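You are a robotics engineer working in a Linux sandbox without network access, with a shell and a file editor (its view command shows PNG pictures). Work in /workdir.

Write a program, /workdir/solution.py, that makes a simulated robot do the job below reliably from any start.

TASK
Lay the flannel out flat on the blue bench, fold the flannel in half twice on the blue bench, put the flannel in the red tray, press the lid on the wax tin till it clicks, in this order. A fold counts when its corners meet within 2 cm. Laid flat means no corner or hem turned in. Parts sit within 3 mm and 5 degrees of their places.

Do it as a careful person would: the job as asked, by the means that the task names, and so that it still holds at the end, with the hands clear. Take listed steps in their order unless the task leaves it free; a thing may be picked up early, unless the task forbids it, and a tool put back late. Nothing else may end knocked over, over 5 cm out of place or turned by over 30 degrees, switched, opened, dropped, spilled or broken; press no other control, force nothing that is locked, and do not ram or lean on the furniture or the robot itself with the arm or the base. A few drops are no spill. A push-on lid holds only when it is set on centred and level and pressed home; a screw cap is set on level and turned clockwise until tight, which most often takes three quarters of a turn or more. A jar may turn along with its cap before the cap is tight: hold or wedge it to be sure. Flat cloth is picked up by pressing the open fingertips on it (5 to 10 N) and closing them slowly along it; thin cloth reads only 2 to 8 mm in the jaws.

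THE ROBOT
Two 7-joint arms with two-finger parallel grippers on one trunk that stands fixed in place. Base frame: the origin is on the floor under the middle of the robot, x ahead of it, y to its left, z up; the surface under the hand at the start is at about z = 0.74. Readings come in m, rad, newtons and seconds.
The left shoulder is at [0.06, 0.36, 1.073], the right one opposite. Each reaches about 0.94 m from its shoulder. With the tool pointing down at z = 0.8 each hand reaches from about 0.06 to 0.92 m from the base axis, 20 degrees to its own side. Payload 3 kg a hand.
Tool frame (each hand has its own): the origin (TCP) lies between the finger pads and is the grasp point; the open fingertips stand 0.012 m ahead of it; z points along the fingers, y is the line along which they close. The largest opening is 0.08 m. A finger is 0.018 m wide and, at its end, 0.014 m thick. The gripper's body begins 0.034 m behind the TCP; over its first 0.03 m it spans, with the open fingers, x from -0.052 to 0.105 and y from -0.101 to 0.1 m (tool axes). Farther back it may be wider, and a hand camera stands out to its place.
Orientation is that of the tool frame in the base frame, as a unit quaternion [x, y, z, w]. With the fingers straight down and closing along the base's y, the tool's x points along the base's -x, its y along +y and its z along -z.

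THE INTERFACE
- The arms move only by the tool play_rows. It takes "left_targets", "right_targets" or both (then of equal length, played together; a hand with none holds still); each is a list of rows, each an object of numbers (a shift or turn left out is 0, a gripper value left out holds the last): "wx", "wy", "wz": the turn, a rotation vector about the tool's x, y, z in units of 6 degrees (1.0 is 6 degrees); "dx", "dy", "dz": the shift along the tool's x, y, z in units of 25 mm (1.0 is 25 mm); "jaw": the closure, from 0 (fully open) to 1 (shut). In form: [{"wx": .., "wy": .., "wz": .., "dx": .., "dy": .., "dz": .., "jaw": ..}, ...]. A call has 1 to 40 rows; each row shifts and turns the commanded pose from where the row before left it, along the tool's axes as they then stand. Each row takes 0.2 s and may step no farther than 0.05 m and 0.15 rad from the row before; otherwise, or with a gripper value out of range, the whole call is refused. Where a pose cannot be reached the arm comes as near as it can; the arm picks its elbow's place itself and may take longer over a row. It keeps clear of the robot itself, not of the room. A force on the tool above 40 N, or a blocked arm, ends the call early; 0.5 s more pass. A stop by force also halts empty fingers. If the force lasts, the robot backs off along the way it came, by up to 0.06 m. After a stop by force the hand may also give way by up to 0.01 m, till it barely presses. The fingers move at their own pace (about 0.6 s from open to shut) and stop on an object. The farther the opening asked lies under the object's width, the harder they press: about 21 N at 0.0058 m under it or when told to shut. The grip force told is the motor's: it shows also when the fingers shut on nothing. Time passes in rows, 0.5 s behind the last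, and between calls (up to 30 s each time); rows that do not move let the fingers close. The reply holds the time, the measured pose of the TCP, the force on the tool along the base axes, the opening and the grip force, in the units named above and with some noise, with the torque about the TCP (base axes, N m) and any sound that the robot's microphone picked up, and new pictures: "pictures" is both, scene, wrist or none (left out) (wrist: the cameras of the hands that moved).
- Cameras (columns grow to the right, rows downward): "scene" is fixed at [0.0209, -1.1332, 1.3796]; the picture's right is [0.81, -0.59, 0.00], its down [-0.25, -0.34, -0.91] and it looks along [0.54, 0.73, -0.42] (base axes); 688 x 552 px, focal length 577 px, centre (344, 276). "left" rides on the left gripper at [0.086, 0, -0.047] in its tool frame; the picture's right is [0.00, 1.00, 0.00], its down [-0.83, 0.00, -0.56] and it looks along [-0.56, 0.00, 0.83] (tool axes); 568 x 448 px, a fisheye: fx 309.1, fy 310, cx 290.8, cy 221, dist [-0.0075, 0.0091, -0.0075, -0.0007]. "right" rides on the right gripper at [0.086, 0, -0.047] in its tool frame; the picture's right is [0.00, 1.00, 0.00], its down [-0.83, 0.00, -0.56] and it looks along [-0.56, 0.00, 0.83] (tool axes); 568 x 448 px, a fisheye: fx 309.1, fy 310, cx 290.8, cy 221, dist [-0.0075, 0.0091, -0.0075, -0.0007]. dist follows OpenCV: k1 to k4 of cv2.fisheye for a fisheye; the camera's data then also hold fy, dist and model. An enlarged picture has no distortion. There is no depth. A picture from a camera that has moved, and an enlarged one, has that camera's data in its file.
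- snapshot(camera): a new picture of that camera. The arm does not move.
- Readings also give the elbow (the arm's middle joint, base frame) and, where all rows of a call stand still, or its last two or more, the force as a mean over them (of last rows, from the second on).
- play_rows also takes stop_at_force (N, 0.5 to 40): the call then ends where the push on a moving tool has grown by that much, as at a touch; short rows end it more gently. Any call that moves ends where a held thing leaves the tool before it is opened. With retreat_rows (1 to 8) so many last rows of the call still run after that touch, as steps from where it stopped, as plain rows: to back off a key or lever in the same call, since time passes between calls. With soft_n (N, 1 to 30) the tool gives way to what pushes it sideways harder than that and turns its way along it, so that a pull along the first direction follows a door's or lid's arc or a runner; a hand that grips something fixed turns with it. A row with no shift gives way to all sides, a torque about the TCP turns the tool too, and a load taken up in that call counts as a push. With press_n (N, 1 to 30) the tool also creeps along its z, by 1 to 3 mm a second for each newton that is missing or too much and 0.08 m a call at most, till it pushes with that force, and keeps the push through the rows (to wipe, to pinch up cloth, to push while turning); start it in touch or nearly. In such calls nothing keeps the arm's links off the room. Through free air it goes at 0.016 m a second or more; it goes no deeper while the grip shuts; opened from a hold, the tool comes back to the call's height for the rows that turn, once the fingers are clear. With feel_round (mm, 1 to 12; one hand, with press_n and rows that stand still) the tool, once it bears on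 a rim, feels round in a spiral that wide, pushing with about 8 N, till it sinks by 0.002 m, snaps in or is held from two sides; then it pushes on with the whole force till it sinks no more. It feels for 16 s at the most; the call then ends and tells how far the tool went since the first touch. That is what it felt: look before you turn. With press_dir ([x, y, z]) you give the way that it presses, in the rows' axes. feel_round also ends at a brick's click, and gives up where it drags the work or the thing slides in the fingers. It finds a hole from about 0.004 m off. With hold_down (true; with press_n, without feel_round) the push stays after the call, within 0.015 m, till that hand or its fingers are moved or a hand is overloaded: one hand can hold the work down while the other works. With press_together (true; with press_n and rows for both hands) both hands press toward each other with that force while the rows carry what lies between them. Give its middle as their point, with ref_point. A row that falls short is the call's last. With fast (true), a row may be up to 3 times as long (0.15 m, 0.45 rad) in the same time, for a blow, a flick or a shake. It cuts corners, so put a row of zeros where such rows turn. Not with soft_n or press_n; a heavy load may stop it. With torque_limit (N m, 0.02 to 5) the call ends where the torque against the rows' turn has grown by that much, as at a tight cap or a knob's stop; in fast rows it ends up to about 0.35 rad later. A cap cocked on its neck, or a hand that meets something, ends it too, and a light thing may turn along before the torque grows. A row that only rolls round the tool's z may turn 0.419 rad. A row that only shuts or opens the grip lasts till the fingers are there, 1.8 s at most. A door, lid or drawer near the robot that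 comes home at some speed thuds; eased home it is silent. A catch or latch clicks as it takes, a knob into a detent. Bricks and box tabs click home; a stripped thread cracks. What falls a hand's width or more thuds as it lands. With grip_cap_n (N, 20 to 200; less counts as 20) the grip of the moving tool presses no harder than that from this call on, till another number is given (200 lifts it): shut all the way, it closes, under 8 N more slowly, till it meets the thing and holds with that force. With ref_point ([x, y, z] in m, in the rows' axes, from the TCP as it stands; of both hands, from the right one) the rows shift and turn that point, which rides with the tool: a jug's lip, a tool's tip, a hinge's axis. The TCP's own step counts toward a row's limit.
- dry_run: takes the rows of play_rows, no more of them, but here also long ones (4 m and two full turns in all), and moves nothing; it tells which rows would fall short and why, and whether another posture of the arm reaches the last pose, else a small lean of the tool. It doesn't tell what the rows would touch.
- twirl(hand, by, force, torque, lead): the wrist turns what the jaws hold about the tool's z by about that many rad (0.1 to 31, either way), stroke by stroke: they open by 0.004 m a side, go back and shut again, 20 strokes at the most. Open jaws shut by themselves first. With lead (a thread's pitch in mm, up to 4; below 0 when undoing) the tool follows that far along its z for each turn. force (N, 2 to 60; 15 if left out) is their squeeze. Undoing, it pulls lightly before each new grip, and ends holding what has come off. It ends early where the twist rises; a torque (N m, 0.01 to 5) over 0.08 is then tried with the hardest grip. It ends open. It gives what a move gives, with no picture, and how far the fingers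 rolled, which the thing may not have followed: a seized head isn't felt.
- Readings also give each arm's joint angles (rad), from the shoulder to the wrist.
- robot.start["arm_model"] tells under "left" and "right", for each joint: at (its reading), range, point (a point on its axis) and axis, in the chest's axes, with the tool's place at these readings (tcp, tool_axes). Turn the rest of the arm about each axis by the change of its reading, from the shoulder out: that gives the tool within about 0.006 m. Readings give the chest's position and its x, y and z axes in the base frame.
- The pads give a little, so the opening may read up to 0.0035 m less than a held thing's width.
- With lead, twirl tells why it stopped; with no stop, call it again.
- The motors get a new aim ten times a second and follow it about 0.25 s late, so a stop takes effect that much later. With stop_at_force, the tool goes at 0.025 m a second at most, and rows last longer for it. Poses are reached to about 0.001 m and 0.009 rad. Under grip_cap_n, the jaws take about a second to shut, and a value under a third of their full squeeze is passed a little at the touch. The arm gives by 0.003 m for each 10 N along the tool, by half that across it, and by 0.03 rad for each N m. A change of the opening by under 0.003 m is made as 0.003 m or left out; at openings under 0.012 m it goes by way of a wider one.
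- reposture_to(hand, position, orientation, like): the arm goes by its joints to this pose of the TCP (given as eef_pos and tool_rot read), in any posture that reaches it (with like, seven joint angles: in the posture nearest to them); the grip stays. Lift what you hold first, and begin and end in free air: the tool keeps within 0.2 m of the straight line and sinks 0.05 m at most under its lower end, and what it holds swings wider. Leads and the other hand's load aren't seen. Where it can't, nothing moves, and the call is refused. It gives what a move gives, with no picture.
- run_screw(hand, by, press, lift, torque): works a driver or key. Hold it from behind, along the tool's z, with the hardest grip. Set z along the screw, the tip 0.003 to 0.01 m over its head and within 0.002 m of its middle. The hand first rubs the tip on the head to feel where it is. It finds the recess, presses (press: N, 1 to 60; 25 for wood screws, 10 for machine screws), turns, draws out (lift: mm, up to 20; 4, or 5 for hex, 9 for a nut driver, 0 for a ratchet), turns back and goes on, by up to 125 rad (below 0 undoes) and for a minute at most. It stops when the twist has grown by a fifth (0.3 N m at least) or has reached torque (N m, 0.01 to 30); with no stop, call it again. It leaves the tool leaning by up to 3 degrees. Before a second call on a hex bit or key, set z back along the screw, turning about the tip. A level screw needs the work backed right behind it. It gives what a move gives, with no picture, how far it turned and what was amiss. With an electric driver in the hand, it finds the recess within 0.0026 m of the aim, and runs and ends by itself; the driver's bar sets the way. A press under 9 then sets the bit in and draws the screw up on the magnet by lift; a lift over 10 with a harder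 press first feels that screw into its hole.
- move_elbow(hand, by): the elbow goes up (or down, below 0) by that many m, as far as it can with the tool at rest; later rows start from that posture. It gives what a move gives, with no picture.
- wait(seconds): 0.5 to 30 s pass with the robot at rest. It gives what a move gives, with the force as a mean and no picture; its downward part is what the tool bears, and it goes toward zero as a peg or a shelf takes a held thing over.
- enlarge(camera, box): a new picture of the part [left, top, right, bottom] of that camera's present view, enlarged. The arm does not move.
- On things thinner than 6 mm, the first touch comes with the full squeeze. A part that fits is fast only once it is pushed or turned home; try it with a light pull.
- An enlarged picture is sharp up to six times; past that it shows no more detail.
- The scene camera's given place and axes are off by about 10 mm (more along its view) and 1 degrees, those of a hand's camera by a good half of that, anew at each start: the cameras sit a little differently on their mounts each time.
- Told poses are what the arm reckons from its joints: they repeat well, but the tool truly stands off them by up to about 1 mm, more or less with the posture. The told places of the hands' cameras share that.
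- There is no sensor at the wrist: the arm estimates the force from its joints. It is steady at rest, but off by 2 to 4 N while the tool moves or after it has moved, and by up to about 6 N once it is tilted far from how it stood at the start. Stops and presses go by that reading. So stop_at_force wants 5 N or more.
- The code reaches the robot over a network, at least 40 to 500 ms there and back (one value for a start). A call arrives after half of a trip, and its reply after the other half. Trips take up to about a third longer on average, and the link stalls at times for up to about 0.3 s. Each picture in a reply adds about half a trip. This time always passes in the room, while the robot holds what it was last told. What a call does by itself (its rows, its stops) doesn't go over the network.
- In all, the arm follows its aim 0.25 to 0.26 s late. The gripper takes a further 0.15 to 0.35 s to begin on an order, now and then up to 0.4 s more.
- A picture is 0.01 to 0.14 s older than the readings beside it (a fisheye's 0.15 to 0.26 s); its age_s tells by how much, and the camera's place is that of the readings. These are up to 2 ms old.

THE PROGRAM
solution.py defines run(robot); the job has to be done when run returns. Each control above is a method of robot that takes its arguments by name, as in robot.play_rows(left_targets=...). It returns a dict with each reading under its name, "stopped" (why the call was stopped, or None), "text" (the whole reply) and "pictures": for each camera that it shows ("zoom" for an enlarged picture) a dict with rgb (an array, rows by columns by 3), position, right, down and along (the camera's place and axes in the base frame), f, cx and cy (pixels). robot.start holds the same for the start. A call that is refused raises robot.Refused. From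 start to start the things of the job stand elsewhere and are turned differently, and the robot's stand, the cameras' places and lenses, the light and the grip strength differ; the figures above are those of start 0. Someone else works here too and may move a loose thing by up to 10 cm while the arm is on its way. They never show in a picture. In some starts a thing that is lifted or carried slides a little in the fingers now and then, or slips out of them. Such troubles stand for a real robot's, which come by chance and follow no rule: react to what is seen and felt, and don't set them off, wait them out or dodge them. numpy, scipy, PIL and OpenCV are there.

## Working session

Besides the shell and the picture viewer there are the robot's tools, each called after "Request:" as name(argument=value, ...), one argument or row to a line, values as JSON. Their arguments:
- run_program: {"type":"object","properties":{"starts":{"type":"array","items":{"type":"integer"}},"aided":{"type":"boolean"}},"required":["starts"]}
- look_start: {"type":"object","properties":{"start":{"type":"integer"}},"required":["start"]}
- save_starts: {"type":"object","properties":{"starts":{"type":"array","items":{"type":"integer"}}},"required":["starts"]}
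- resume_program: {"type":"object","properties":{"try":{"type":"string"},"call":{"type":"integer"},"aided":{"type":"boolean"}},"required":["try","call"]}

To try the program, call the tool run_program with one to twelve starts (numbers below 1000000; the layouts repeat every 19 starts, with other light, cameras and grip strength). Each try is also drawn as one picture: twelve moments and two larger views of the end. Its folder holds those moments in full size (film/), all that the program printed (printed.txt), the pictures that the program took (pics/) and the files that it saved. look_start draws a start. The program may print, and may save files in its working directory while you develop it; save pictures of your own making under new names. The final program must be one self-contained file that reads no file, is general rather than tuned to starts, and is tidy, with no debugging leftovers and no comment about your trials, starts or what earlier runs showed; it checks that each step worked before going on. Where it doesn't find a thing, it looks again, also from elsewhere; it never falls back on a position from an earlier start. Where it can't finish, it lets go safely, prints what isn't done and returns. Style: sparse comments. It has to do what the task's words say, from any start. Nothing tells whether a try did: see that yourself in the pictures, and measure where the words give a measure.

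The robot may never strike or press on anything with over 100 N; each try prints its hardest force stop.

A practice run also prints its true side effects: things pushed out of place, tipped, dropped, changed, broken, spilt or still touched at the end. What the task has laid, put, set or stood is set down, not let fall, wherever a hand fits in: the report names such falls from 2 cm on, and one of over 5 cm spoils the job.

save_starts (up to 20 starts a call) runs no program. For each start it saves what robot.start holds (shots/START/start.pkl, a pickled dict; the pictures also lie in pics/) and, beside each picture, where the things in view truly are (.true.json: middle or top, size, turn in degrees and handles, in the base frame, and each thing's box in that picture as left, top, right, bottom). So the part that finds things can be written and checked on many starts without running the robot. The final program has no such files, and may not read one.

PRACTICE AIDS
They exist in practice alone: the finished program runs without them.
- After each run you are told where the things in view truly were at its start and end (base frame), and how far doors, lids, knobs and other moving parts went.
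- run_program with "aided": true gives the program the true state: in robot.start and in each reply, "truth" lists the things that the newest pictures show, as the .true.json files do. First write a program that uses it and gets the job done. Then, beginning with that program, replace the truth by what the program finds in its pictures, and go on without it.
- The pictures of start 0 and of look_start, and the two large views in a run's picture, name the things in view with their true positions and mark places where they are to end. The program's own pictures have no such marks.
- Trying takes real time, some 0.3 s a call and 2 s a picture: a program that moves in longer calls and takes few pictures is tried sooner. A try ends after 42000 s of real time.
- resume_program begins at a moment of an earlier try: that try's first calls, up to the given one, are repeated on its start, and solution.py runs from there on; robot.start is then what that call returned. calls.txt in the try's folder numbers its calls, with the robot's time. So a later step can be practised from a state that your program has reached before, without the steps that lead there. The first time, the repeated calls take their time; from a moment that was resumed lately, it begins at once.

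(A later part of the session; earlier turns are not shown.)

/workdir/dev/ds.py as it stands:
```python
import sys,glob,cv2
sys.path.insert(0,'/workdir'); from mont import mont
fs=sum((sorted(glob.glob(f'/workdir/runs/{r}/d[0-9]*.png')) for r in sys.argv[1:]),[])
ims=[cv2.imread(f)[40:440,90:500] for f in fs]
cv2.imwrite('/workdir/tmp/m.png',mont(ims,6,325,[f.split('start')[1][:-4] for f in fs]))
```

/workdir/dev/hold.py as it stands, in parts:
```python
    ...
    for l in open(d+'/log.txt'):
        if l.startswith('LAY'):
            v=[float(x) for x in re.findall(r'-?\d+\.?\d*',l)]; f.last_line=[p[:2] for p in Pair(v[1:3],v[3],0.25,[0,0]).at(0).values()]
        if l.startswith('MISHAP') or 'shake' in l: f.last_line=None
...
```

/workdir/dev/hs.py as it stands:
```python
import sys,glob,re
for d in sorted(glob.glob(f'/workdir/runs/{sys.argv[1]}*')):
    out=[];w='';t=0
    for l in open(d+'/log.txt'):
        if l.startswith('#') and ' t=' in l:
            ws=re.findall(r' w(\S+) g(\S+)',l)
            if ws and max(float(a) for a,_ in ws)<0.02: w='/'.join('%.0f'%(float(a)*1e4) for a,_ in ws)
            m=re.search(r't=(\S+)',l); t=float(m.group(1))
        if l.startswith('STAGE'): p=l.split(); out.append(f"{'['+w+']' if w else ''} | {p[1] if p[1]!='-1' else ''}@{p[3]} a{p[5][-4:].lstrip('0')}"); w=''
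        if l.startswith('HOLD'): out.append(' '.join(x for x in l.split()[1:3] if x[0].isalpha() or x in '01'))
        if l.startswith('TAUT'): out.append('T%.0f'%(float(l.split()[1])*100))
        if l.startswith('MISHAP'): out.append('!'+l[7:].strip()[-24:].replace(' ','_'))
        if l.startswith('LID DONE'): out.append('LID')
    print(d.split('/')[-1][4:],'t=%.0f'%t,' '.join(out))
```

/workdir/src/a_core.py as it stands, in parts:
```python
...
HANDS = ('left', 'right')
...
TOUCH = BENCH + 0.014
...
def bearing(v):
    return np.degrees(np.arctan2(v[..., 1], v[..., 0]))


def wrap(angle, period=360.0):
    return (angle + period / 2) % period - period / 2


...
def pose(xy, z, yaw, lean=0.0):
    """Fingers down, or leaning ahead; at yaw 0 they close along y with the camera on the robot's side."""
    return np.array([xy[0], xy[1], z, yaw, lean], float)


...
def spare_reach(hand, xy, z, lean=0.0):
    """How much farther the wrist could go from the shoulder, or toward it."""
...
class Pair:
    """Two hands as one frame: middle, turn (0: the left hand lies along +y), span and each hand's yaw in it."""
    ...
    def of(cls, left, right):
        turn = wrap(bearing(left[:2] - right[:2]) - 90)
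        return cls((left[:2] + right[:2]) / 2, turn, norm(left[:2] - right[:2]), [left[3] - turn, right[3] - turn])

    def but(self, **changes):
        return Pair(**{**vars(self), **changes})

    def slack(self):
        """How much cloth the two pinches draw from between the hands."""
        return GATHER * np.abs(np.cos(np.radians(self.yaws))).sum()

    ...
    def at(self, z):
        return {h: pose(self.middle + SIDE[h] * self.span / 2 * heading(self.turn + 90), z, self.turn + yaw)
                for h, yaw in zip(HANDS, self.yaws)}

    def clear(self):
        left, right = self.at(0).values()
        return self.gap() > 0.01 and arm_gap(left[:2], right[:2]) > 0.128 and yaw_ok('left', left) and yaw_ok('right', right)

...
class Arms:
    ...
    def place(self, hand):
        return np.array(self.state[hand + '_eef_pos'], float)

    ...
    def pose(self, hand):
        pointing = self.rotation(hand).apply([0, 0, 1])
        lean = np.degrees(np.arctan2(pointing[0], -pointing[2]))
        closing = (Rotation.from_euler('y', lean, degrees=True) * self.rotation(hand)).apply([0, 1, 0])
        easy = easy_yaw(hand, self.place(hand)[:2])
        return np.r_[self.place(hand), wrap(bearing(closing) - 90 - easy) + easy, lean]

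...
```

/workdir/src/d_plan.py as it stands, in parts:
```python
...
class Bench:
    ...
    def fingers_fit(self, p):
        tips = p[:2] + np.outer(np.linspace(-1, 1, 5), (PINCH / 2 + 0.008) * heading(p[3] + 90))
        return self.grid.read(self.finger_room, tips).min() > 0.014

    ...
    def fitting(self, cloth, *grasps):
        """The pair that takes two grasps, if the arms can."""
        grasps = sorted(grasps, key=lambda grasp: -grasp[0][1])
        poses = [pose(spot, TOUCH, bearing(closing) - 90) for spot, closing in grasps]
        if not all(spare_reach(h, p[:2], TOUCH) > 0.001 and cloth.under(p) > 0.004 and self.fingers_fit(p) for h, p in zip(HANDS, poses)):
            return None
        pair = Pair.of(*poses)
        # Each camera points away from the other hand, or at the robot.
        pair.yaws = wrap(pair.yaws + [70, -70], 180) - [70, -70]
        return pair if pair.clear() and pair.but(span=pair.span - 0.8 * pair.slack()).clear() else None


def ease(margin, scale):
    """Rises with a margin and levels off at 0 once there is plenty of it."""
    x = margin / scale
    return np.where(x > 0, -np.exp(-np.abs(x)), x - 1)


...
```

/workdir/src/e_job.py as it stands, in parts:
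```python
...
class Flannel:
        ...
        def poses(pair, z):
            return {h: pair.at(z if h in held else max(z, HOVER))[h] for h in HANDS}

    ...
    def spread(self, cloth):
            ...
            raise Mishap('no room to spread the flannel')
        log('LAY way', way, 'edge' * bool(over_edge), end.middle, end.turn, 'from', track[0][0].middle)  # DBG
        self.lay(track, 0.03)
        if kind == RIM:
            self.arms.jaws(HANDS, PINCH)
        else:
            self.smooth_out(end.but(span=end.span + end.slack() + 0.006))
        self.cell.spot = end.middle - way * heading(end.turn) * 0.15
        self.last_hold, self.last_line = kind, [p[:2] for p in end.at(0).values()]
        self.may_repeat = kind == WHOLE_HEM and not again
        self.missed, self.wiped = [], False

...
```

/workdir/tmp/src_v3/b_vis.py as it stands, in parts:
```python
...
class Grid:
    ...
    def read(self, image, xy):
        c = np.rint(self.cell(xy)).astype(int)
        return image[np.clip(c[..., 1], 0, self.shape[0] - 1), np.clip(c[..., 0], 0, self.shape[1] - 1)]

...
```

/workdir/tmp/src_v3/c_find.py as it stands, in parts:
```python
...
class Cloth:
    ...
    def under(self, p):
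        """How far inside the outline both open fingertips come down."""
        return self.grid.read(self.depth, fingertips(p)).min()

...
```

View /workdir/tmp/m.png

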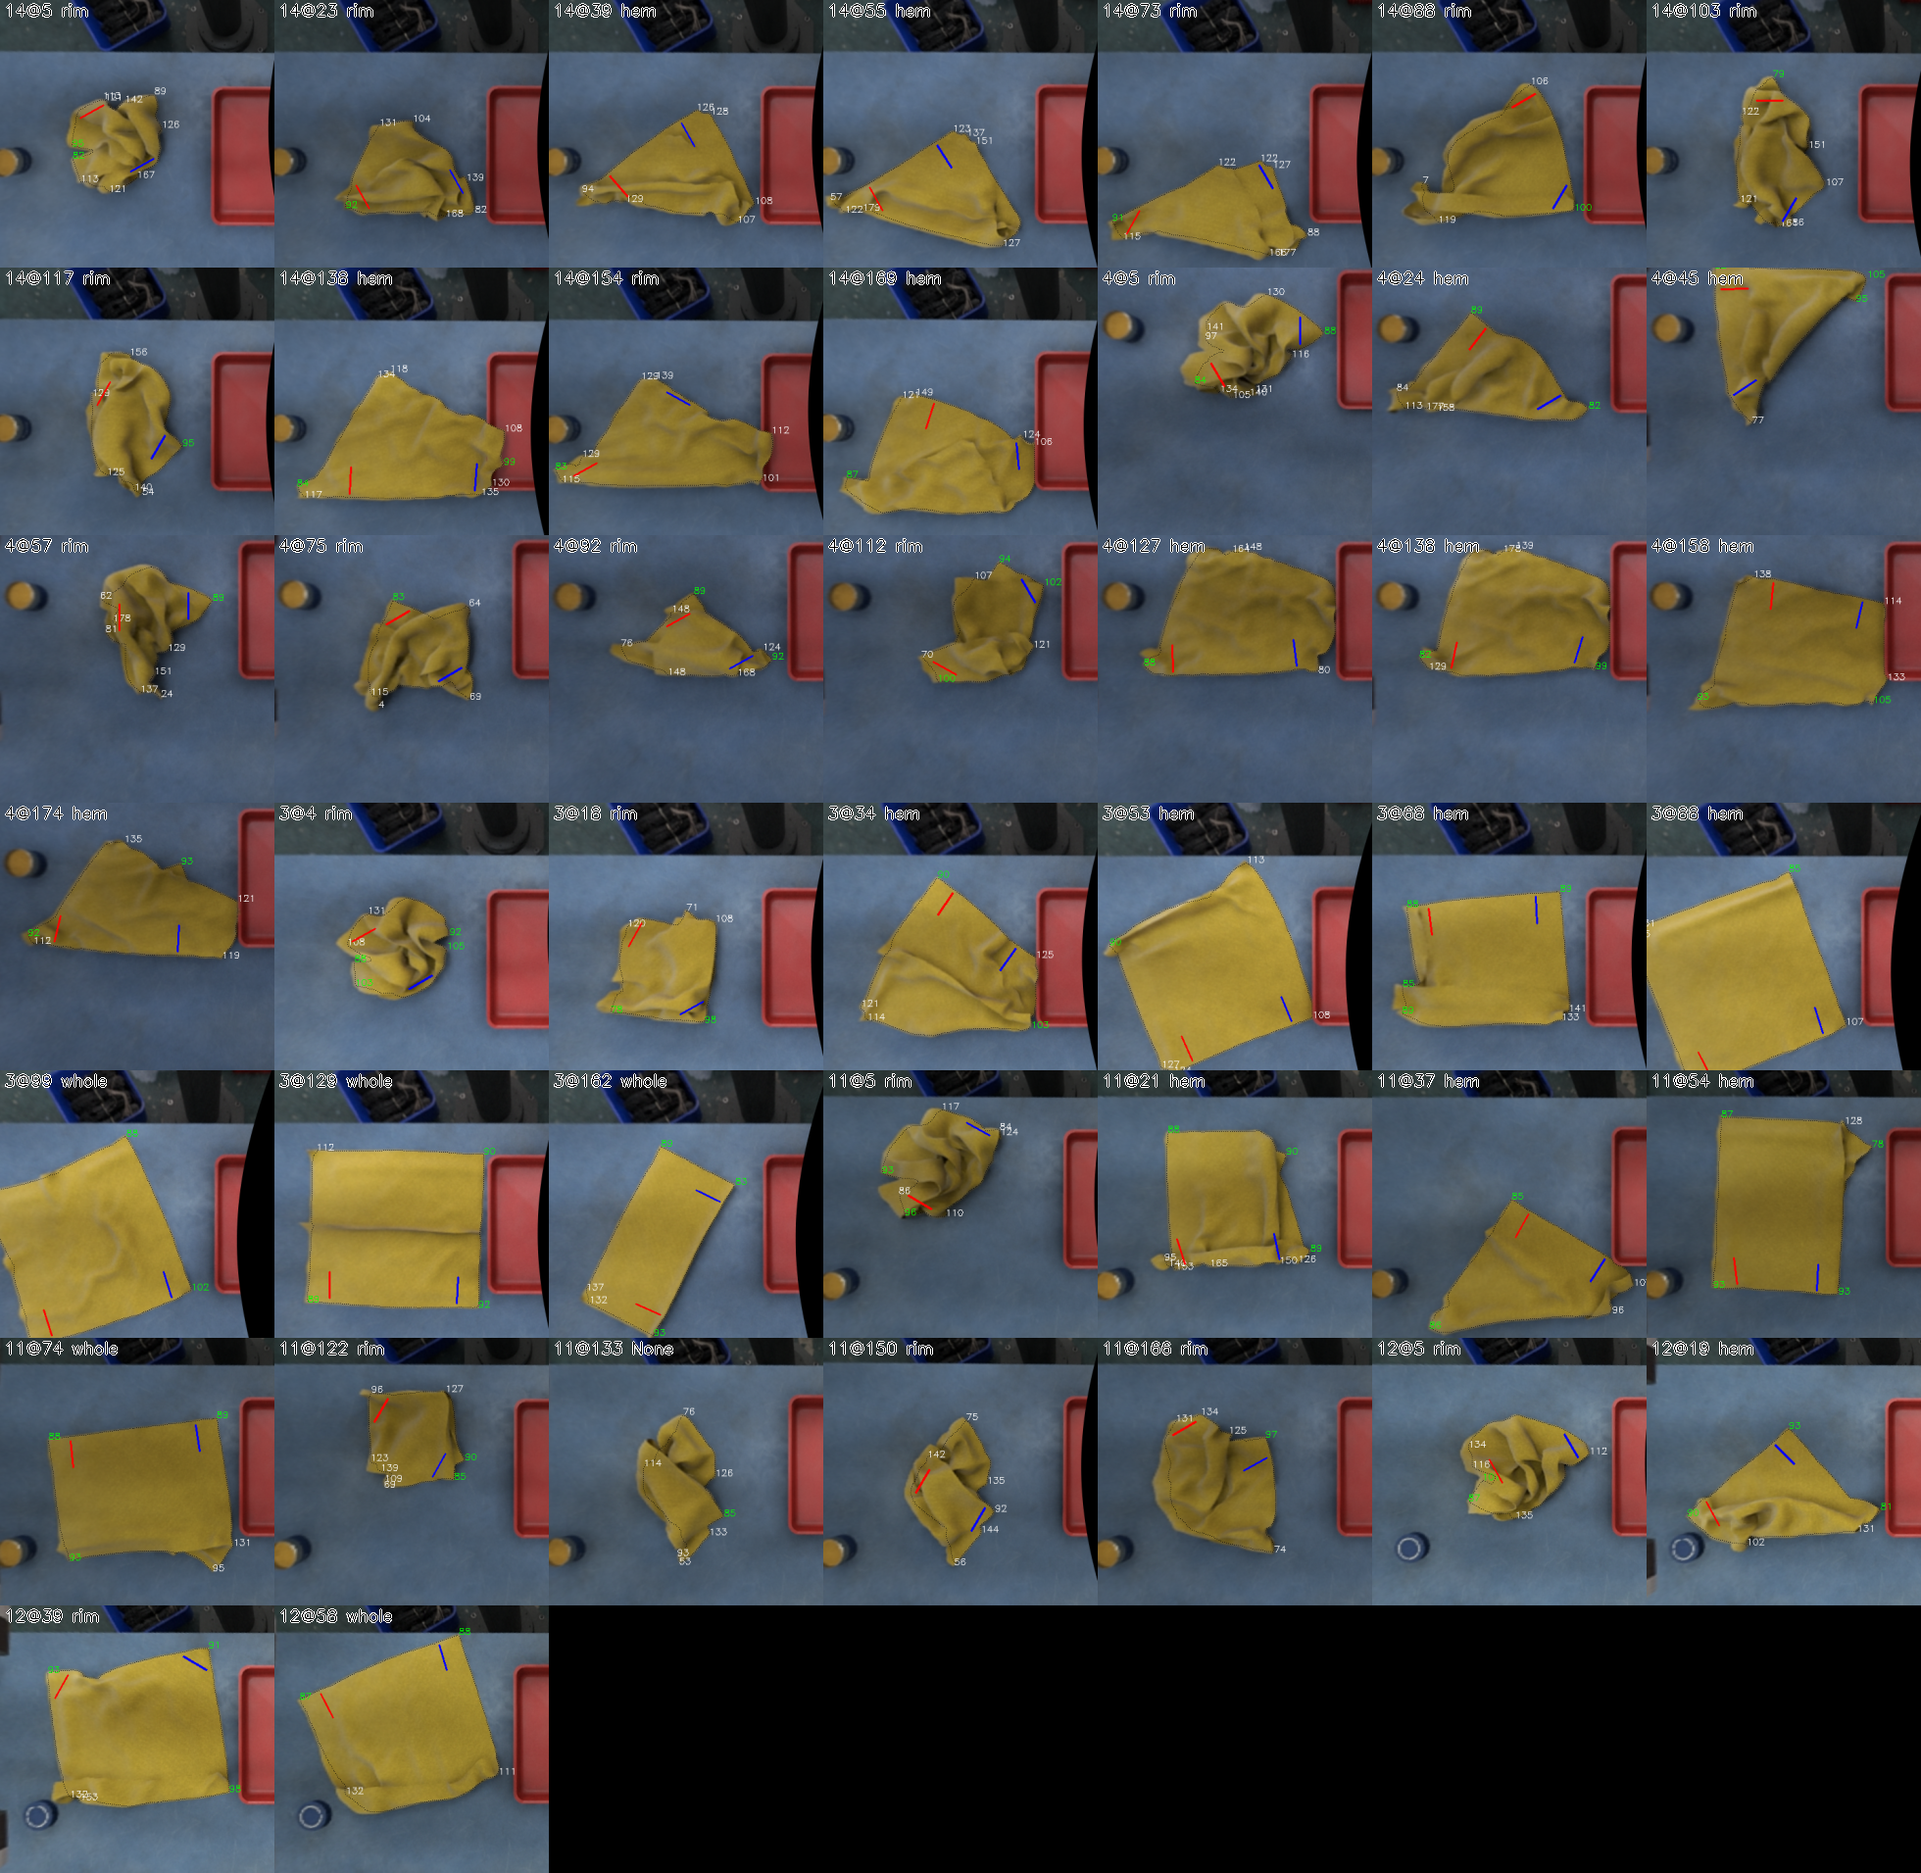

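```bash
cd /workdir; for s in 14 4 11; do grep -E "^LAY|^STAGE" runs/019_start$s/log.txt | cut -c1-70 | grep -B1 -E "call (138|127|174|21|54) " ; done; grep -A22 "^LAY" runs/019_start14/log.txt | grep -E "^#13[3-7]" | cut -c1-220
```

```text
LAY way 1  [ 0.768 -0.144] -4 from [ 0.3857 -0.1173]
STAGE -1 call 138 area 0.56
LAY way 1  [ 0.596 -0.084] 0 from [ 0.25  -0.084]
STAGE -1 call 127 area 0.64
STAGE -1 call 138 area 0.63
--
LAY way 1 edge [ 0.608 -0.084] 0 from [ 0.21  -0.084]
STAGE -1 call 174 area 0.53
LAY way 1  [ 0.712 -0.09 ] 4 from [ 0.3407 -0.116 ]
STAGE -1 call 21 area 0.56
--
LAY way -1  [ 0.43 -0.09] 0 from [ 0.88 -0.09]
STAGE -1 call 54 area 0.77
#134 play_rows t=312.1 real=27.2 stop=None l:[  0.3989   0.0601   1.0786 -79.4498  -0.0298] F[-0.5, -1.2, -0.8] w0.0023 g20.7 r:[  0.3735  -0.2943   1.0788 100.5497  -0.1316] F[-1.1, 2.9, -1.0] w0.0026 g20.7
#135 play_rows t=316.2 real=43.2 stop=None l:[  0.7297   0.0353   0.7628 -79.538   -0.2346] F[-0.3, -2.2, 0.4] w0.0023 g20.7 r:[  0.7049  -0.3163   0.7633 100.2272   0.0591] F[-0.6, 3.1, 0.6] w0.0026 g20.9
#136 play_rows t=318.2 real=22.9 stop=None l:[  0.7291   0.0361   0.7616 -79.5384  -0.3078] F[0.8, -0.8, 0.3] w0.0446 g0.1 r:[  0.7046  -0.3177   0.7621 100.1393   0.0592] F[-0.6, 0.1, 0.4] w0.0449 g0.1
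#137 play_rows t=321.0 real=20.4 stop=None l:[  0.6173   0.0157   1.0802 -90.1626   0.2435] F[0.3, -0.2, -2.7] w0.0446 g0.1 r:[ 0.6184 -0.2834  1.0797 90.      0.    ] F[0.0, 0.5, -1.1] w0.0449 g0.1 [-0.4  1.   1.5  1.5 
```

```bash
cd /workdir; python3 - <<'EOF'
def sub(f, a, b, n=1):
    s = open('src/' + f).read()
    assert s.count(a) == n, (f, a, s.count(a))
    open('src/' + f, 'w').write(s.replace(a, b))
sub('e_job.py', "self.last_hold, self.last_line = kind, [p[:2] for p in end.at(0).values()]", "self.last_hold, self.last_line = kind, [self.arms.place(h)[:2] for h in HANDS]")
s = open('src/d_plan.py').read()
a, b = s.index('        grasps = sorted(grasps, key=lambda grasp: -grasp[0][1])'), s.index('def ease')
s = s[:a] + '''        poses = sorted((pose(spot, TOUCH, bearing(closing) - 90) for spot, closing in grasps), key=lambda p: -p[1])
        if not all(cloth.under(p) > 0.004 and self.fingers_fit(p) for p in poses):
            return None
        for order in (poses, poses[::-1]):
            pair = Pair.of(*order)
            # Each camera points away from the other hand, or at the robot.
            pair.yaws = wrap(pair.yaws + [70, -70], 180) - [70, -70]
            if (all(spare_reach(h, p[:2], TOUCH) > 0.001 for h, p in zip(HANDS, order))
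                    and pair.clear() and pair.but(span=pair.span - 0.8 * pair.slack()).clear()):
                return pair
        return None


''' + s[b:]
open('src/d_plan.py', 'w').write(s)
s=open('dev/hold.py').read()
s=s.replace("f.last_line=[p[:2] for p in Pair(v[1:3],v[3],0.25,[0,0]).at(0).values()]","f.last_line=[p[:2] for p in Pair(np.array(v[1:3])-[0.04*v[0]*rim,0],v[3],0.25,[0,0]).at(0).values()]")
s=s.replace("        if l.startswith('LAY'):","        if l.startswith('HOLD'): rim='rim' in l\n        if l.startswith('LAY'):")
open('dev/hold.py','w').write(s)
EOF
dev/build.sh m1; python3 dev/hold.py 019_start14 019_start4 019_start11 019_start12;  python3 dev/fakebot.py 3 14 6 2>&1 | cut -c1-200 | tail
```

```text
1592 solution.py
gave up the flannel would not come right
done Lid 409.8
3 t 410 cpu 26 reach=0.002 gap=0.032 arm=0.144 yaw=-90.0 room=1 reach@=55 -1 -1 -1 0 the lower layer has sta 0 the lower layer has sta 0 the lower layer has sta 0 the lower layer has sta 0 the lower l
gave up the flannel would not come right
gave up the lid has slipped
14 t 631 cpu 28 reach=0.008 gap=0.036 arm=0.141 yaw=-90.566 room=1 reach@=52 -1 -1 -1 0 the lower layer has sta 0 the lower layer has sta 0 the lower layer has sta 0 the lower layer has sta 0 the lowe
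gave up the flannel would not come right
done Lid 414.0
6 t 414 cpu 24 reach=0.005 gap=0.032 arm=0.129 yaw=-90.014 room=1 reach@=56 -1 -1 -1 0 the lower layer has sta 0 the lower layer has sta 0 the lower layer has sta 0 the lower layer has sta 0 the lower
```

View /workdir/tmp/m.png

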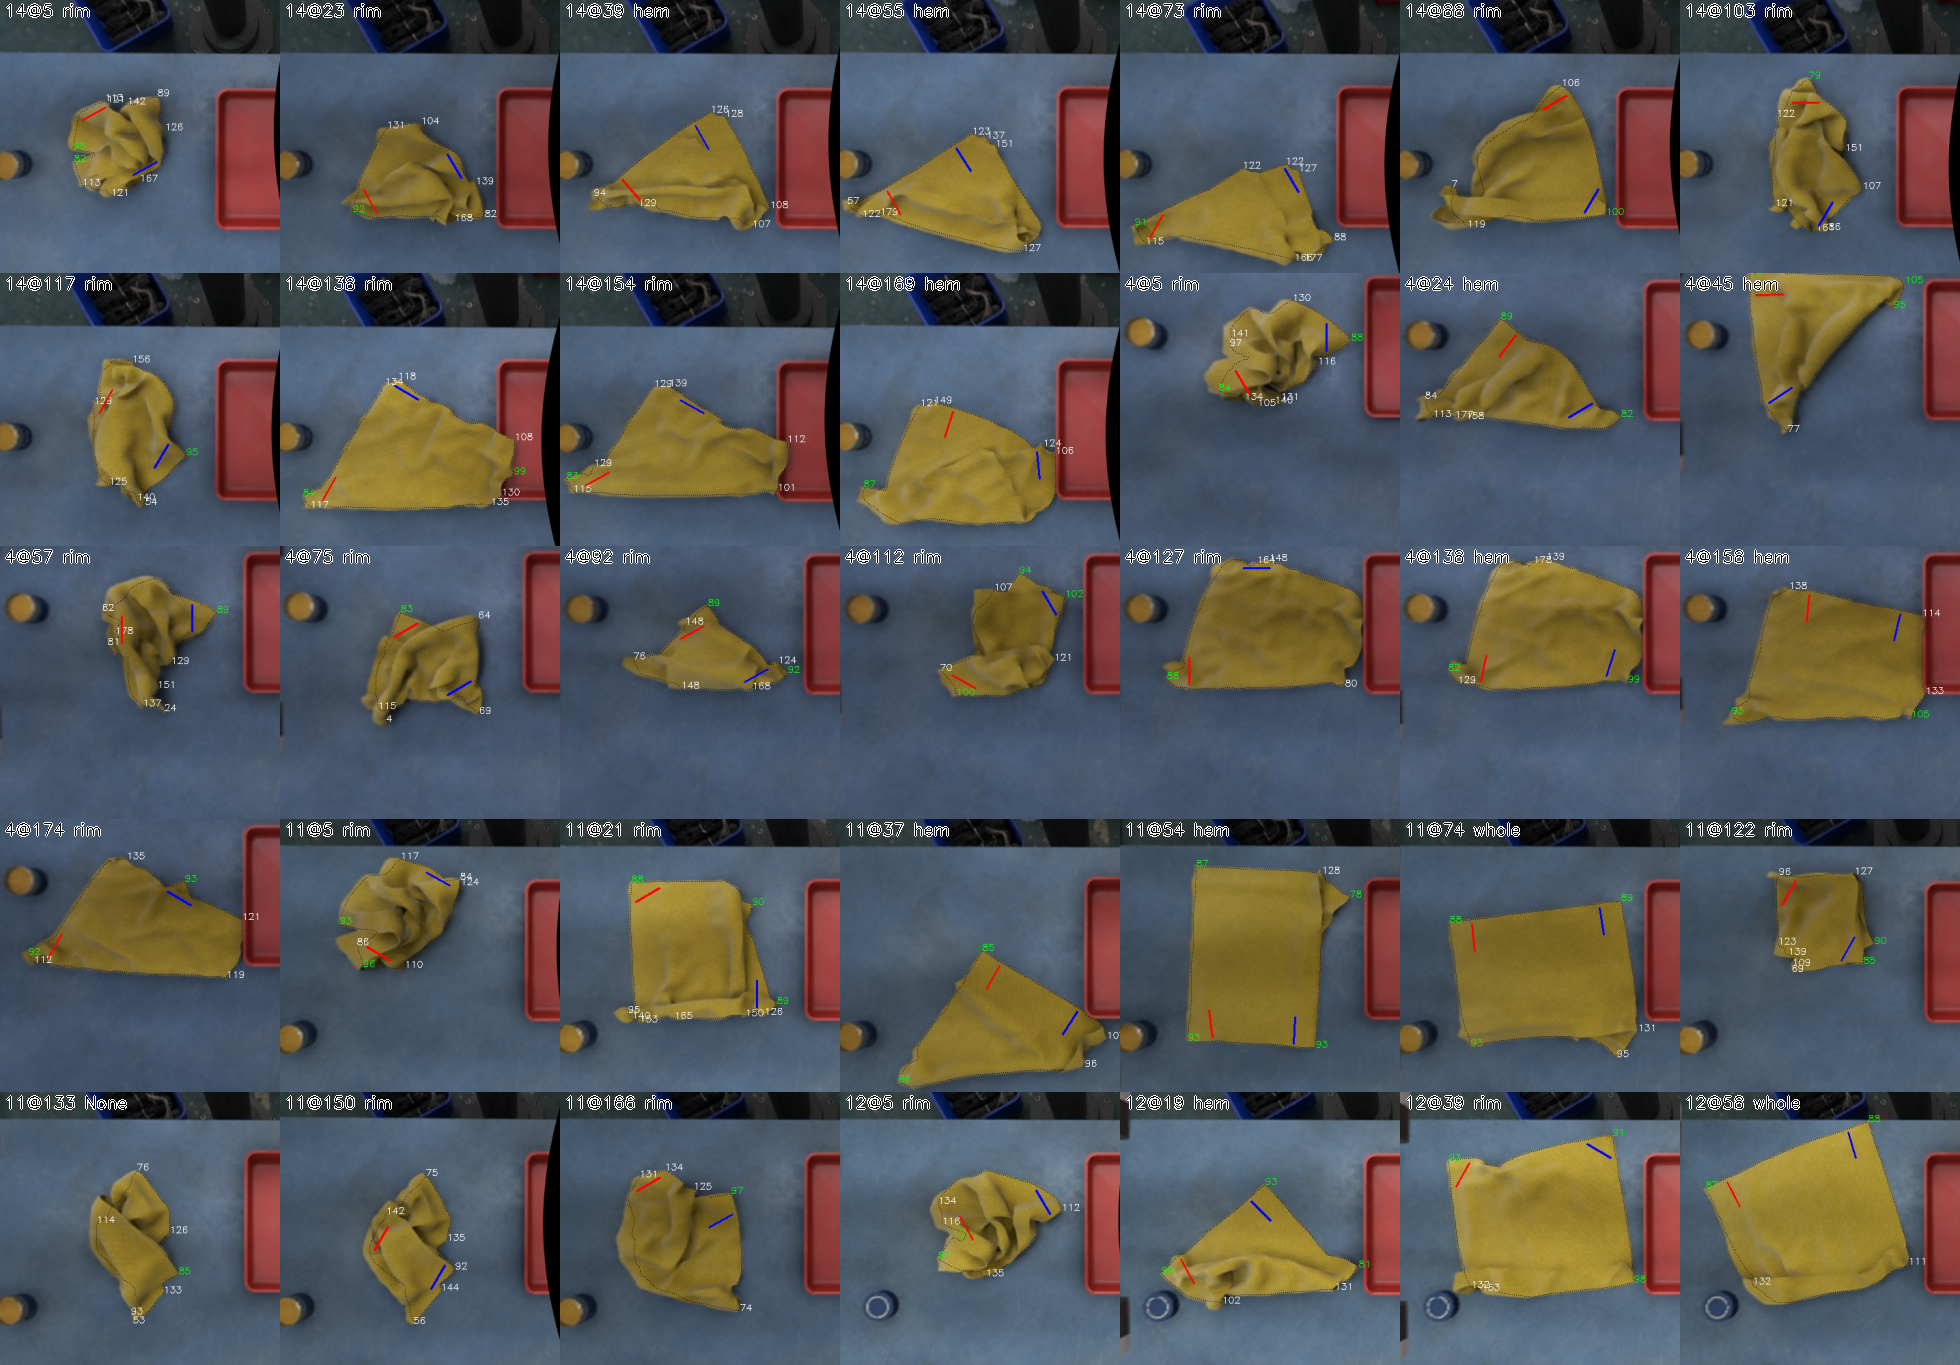

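Request:
run_program(
  starts=[20,25,37,32,21,28],
  aided=true,
)

```text
start 20: the program ran to its end; ended at 610 s after 252 calls; force stops 0; side effects: none; picture: runs/025_start20/film.png
truly, at the start (base frame, m): flannel middle [0.579, -0.124, 0.76], its own corners [[0.592, -0.132, 0.741], [0.626, -0.227, 0.741], [0.56, -0.239, 0.741], [0.504, 0.028, 0.741]], 33% lying open; blue bench top [0.698, -0.2, 0.74], turned -90.0 degrees; red tray top [0.55, 0.23, 0.744], turned -90.0 degrees; wax tin middle [0.432, -0.412, 0.753], turned 103.0 degrees; wax tin lid middle [0.542, -0.353, 0.746], turned -97.0 degrees; red tray middle [0.55, 0.23, 0.755], turned -90.0 degrees
truly, at the end (base frame, m): flannel middle [0.563, -0.09, 0.747], its own corners [[0.528, -0.068, 0.741], [0.621, -0.039, 0.755], [0.651, -0.233, 0.745], [0.405, -0.215, 0.741]], 52% lying open; blue bench top [0.698, -0.2, 0.74], turned -90.0 degrees; red tray top [0.55, 0.23, 0.744], turned -90.0 degrees; wax tin middle [0.431, -0.409, 0.753], turned 103.0 degrees; wax tin lid middle [0.431, -0.409, 0.764], turned -97.0 degrees; red tray middle [0.55, 0.23, 0.755], turned -90.0 degrees
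gave up the flannel would not come right
done Lid 609.9

start 25: the program ran to its end; ended at 561 s after 236 calls; force stops 0; side effects: none; picture: runs/025_start25/film.png
truly, at the start (base frame, m): flannel middle [0.628, -0.106, 0.76], its own corners [[0.645, -0.104, 0.741], [0.734, -0.163, 0.741], [0.63, -0.21, 0.741], [0.507, -0.005, 0.741]], 31% lying open; blue bench top [0.698, -0.2, 0.74], turned -90.0 degrees; red tray top [0.55, 0.23, 0.744], turned -90.0 degrees; wax tin middle [0.466, -0.47, 0.753], turned -142.0 degrees; wax tin lid middle [0.48, -0.277, 0.746], turned -146.0 degrees; red tray middle [0.55, 0.23, 0.755], turned -90.0 degrees
truly, at the end (base frame, m): flannel middle [0.614, -0.058, 0.755], its own corners [[0.624, -0.216, 0.741], [0.64, 0.048, 0.741], [0.599, -0.091, 0.741], [0.566, -0.091, 0.763]], 29% lying open; blue bench top [0.698, -0.2, 0.74], turned -90.0 degrees; red tray top [0.55, 0.23, 0.744], turned -90.0 degrees; wax tin middle [0.466, -0.47, 0.753], turned -142.0 degrees; wax tin lid middle [0.466, -0.47, 0.764], turned -148.0 degrees; red tray middle [0.55, 0.23, 0.755], turned -90.0 degrees
gave up the flannel would not come right
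done Lid 560.5

start 37: the program ran to its end; ended at 594 s after 274 calls; force stops 12, the hardest at 40 N; side effects: none; picture: runs/025_start37/film.png
truly, at the start (base frame, m): flannel middle [0.443, -0.053, 0.758], its own corners [[0.453, -0.06, 0.741], [0.526, -0.131, 0.741], [0.448, -0.165, 0.741], [0.34, 0.054, 0.741]], 33% lying open; blue bench top [0.598, -0.15, 0.74], turned -90.0 degrees; red tray top [0.45, 0.28, 0.744], turned -90.0 degrees; wax tin middle [0.374, -0.206, 0.753], turned 161.0 degrees; wax tin lid middle [0.389, -0.34, 0.746], turned 64.0 degrees; red tray middle [0.45, 0.28, 0.755], turned -90.0 degrees
truly, at the end (base frame, m): flannel middle [0.449, -0.01, 0.743], its own corners [[0.586, -0.179, 0.746], [0.589, 0.156, 0.741], [0.327, 0.16, 0.741], [0.31, -0.167, 0.744]], 80% lying open; blue bench top [0.598, -0.15, 0.74], turned -90.0 degrees; red tray top [0.45, 0.282, 0.744], turned -90.0 degrees; wax tin middle [0.375, -0.206, 0.753], turned 161.0 degrees; wax tin lid middle [0.375, -0.206, 0.764], turned 64.0 degrees; red tray middle [0.45, 0.282, 0.755], turned -90.0 degrees
gave up the flannel would not come right
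done Lid 594.4

start 32: the program ran to its end; ended at 548 s after 250 calls; force stops 0; side effects: none; picture: runs/025_start32/film.png
truly, at the start (base frame, m): flannel middle [0.578, -0.204, 0.761], its own corners [[0.602, -0.215, 0.741], [0.683, -0.254, 0.741], [0.61, -0.3, 0.741], [0.438, -0.132, 0.741]], 33% lying open; blue bench top [0.748, -0.3, 0.74], turned -90.0 degrees; red tray top [0.6, 0.13, 0.744], turned -90.0 degrees; wax tin middle [0.632, -0.435, 0.753], turned 69.0 degrees; wax tin lid middle [0.747, -0.594, 0.746], turned -99.0 degrees; red tray middle [0.6, 0.13, 0.755], turned -90.0 degrees
truly, at the end (base frame, m): flannel middle [0.633, -0.215, 0.742], its own corners [[0.526, -0.425, 0.743], [0.424, -0.106, 0.745], [0.744, -0.008, 0.743], [0.818, -0.314, 0.741]], 100% lying open; blue bench top [0.748, -0.3, 0.74], turned -90.0 degrees; red tray top [0.6, 0.13, 0.744], turned -90.0 degrees; wax tin middle [0.634, -0.436, 0.753], turned 69.0 degrees; wax tin lid middle [0.634, -0.436, 0.764], turned -99.0 degrees; red tray middle [0.6, 0.13, 0.755], turned -90.0 degrees
gave up the flannel would not come right
done Lid 548.4

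start 21: the program ran to its end; ended at 565 s after 250 calls; force stops 0; side effects: none; picture: runs/025_start21/film.png
truly, at the start (base frame, m): flannel middle [0.48, -0.119, 0.761], its own corners [[0.504, -0.107, 0.741], [0.604, -0.145, 0.741], [0.503, -0.225, 0.741], [0.367, -0.09, 0.741]], 30% lying open; blue bench top [0.648, -0.2, 0.74], turned -90.0 degrees; red tray top [0.5, 0.23, 0.744], turned -90.0 degrees; wax tin middle [0.388, -0.311, 0.753], turned 172.0 degrees; wax tin lid middle [0.512, -0.31, 0.746], turned -14.0 degrees; red tray middle [0.5, 0.23, 0.755], turned -90.0 degrees
truly, at the end (base frame, m): flannel middle [0.488, -0.104, 0.749], its own corners [[0.668, -0.049, 0.741], [0.516, 0.004, 0.745], [0.283, -0.142, 0.716], [0.46, -0.191, 0.752]], 44% lying open; blue bench top [0.648, -0.2, 0.74], turned -90.0 degrees; red tray top [0.5, 0.23, 0.744], turned -90.0 degrees; wax tin middle [0.387, -0.311, 0.753], turned 172.0 degrees; wax tin lid middle [0.387, -0.311, 0.764], turned -14.0 degrees; red tray middle [0.5, 0.23, 0.755], turned -90.0 degrees
gave up the flannel would not come right
done Lid 564.9

start 28: the program ran to its end; ended at 588 s after 247 calls; force stops 0; side effects: none; picture: runs/025_start28/film.png
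truly, at the start (base frame, m): flannel middle [0.549, -0.141, 0.76], its own corners [[0.562, -0.15, 0.741], [0.617, -0.228, 0.741], [0.508, -0.247, 0.741], [0.524, -0.048, 0.741]], 26% lying open; blue bench top [0.698, -0.2, 0.74], turned -90.0 degrees; red tray top [0.55, 0.23, 0.744], turned -90.0 degrees; wax tin middle [0.66, -0.537, 0.753], turned -9.0 degrees; wax tin lid middle [0.49, -0.338, 0.746], turned 177.0 degrees; red tray middle [0.55, 0.23, 0.755], turned -90.0 degrees
truly, at the end (base frame, m): flannel middle [0.499, -0.107, 0.745], its own corners [[0.579, -0.188, 0.748], [0.582, -0.183, 0.744], [0.578, -0.186, 0.744], [0.572, -0.191, 0.743]], 26% lying open; blue bench top [0.698, -0.2, 0.74], turned -90.0 degrees; red tray top [0.55, 0.23, 0.744], turned -90.0 degrees; wax tin middle [0.661, -0.536, 0.753], turned -9.0 degrees; wax tin lid middle [0.661, -0.536, 0.764], turned 177.0 degrees; red tray middle [0.55, 0.23, 0.755], turned -90.0 degrees
gave up the flannel would not come right
done Lid 588.3
```

```bash
cd /workdir; python3 dev/hs.py 025; python3 dev/ds.py 025_start20 025_start25 025_start37
```

```text
start20 t=610  | @5 a.33 rim T27 [18/31] | @19 a.60 hem T16 [115/130] | @40 a.76 whole T25 [131/133] | 0@59 a1.02 fold 0 [25/25] | 1@77 a.50 fold 1 [38/25] | @94 a.31 rim T30 [23/41] | @110 a.46 hem T20 [124/133] | @130 a.86 hem T24 [124/133] | 0@151 a1.02 fold 0 [25/25] | 1@168 a.49 fold 1 [23/25] | @186 a.31 rim T30 [25/23] | @202 a.48 rim T21 [23/27] | @218 a.53 rim !a_pinch_has_missed LID
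start21 t=565  | @5 a.26 rim T26 [40/24] | @21 a.30 rim !a_pinch_has_missed [56/0] | @33 a.29 rim T21 [24/32] | @48 a.54 rim !a_pinch_has_missed [0/36] | @64 a.52 rim T44 [28/24] | @79 a.47 hem T21 [124/132] | @98 a.43 hem T21 [136/132] | 0@117 a.97 fold 0 !_layer_has_stayed_behind [24/24] | @131 a.78 hem T24 [136/132] | @152 a.96 whole T25 [136/132] | 0@173 a1.00 fold 0 [24/24] | 1@193 a.49 fold 1 [40/24] | @212 a.26 rim T17 LID
start25 t=560  | @5 a.29 rim !a_pinch_has_missed [0/32] | @15 a.28 rim T25 [40/32] | @30 a.45 rim T37 [40/22] | @46 a.41 hem T20 [130/126] | @66 a.43 rim T22 [29/32] | @81 a.41 rim T35 [40/29] | @98 a.64 hem T23 [126/130] | 0@119 a.97 fold 0 !_layer_has_stayed_behind [29/29] | @131 a.77 whole T25 [133/126] | 0@150 a.98 fold 0 [25/25] | 1@167 a.50 fold 1 [29/29] | @185 a.30 rim T29 [25/25] | @201 a.38 rim T24 LID
start28 t=588  | @5 a.25 rim !a_pinch_has_missed [43/0] | @16 a.26 rim T18 [34/27] | @31 a.53 hem T22 [129/125] | @50 a.92 whole T25 [132/133] | 0@69 a1.01 fold 0 [27/27] | 1@87 a.50 fold 1 [34/27] | @106 a.29 rim T25 !and_has_lost_the_flannel [0/25] | @124 a.23 rim T27 [24/22] | @140 a.50 hem T22 [129/125] | @161 a.98 wipe [0/0] | @170 a.93 whole T26 [125/133] | 0@191 a1.01 fold 0 [27/27] | 1@209 a.50 fold 1 LID
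start32 t=548  | @5 a.31 rim T25 [54/105] | @20 a.54 whole T25 [135/127] | 0@40 a1.00 fold 0 [27/27] | 1@58 a.50 fold 1 !_layer_has_stayed_behind [46/27] | @70 a.40 rim T33 [24/27] | @86 a.59 hem T17 [132/127] | @106 a.99 wipe [0/0] | @116 a.89 whole T26 [132/124] | @135 a.97 whole T25 [124/127] | @156 a.97 whole T26 [32/124] | 0@175 a1.02 fold 0 !_layer_has_stayed_behind [27/27] | @187 a.80 whole T25 [124/124] | @209 a1.00 whole T25 LID
start37 t=594  | @5 a.30 rim !an_arm_fell_short [24/132] | @21 a.25 rim T25 [46/40] | @37 a.32 rim T21 [26/44] | @52 a.50 hem T20 [134/130] | @72 a.74 whole T25 [134/130] | @90 a.84 whole T25 [134/132] | @111 a.97 whole T25 [132/132] | @138 a.90 whole T25 [132/132] | 0@159 a1.00 fold 0 !_layer_has_stayed_behind [24/26] | @172 a.79 whole T25 [134/132] | @194 a.90 whole T26 [132/132] | 0@215 a1.01 fold 0 !_layer_has_stayed_behind [24/26] | @238 a.79 whole !a_pinch_has_missed LID
```

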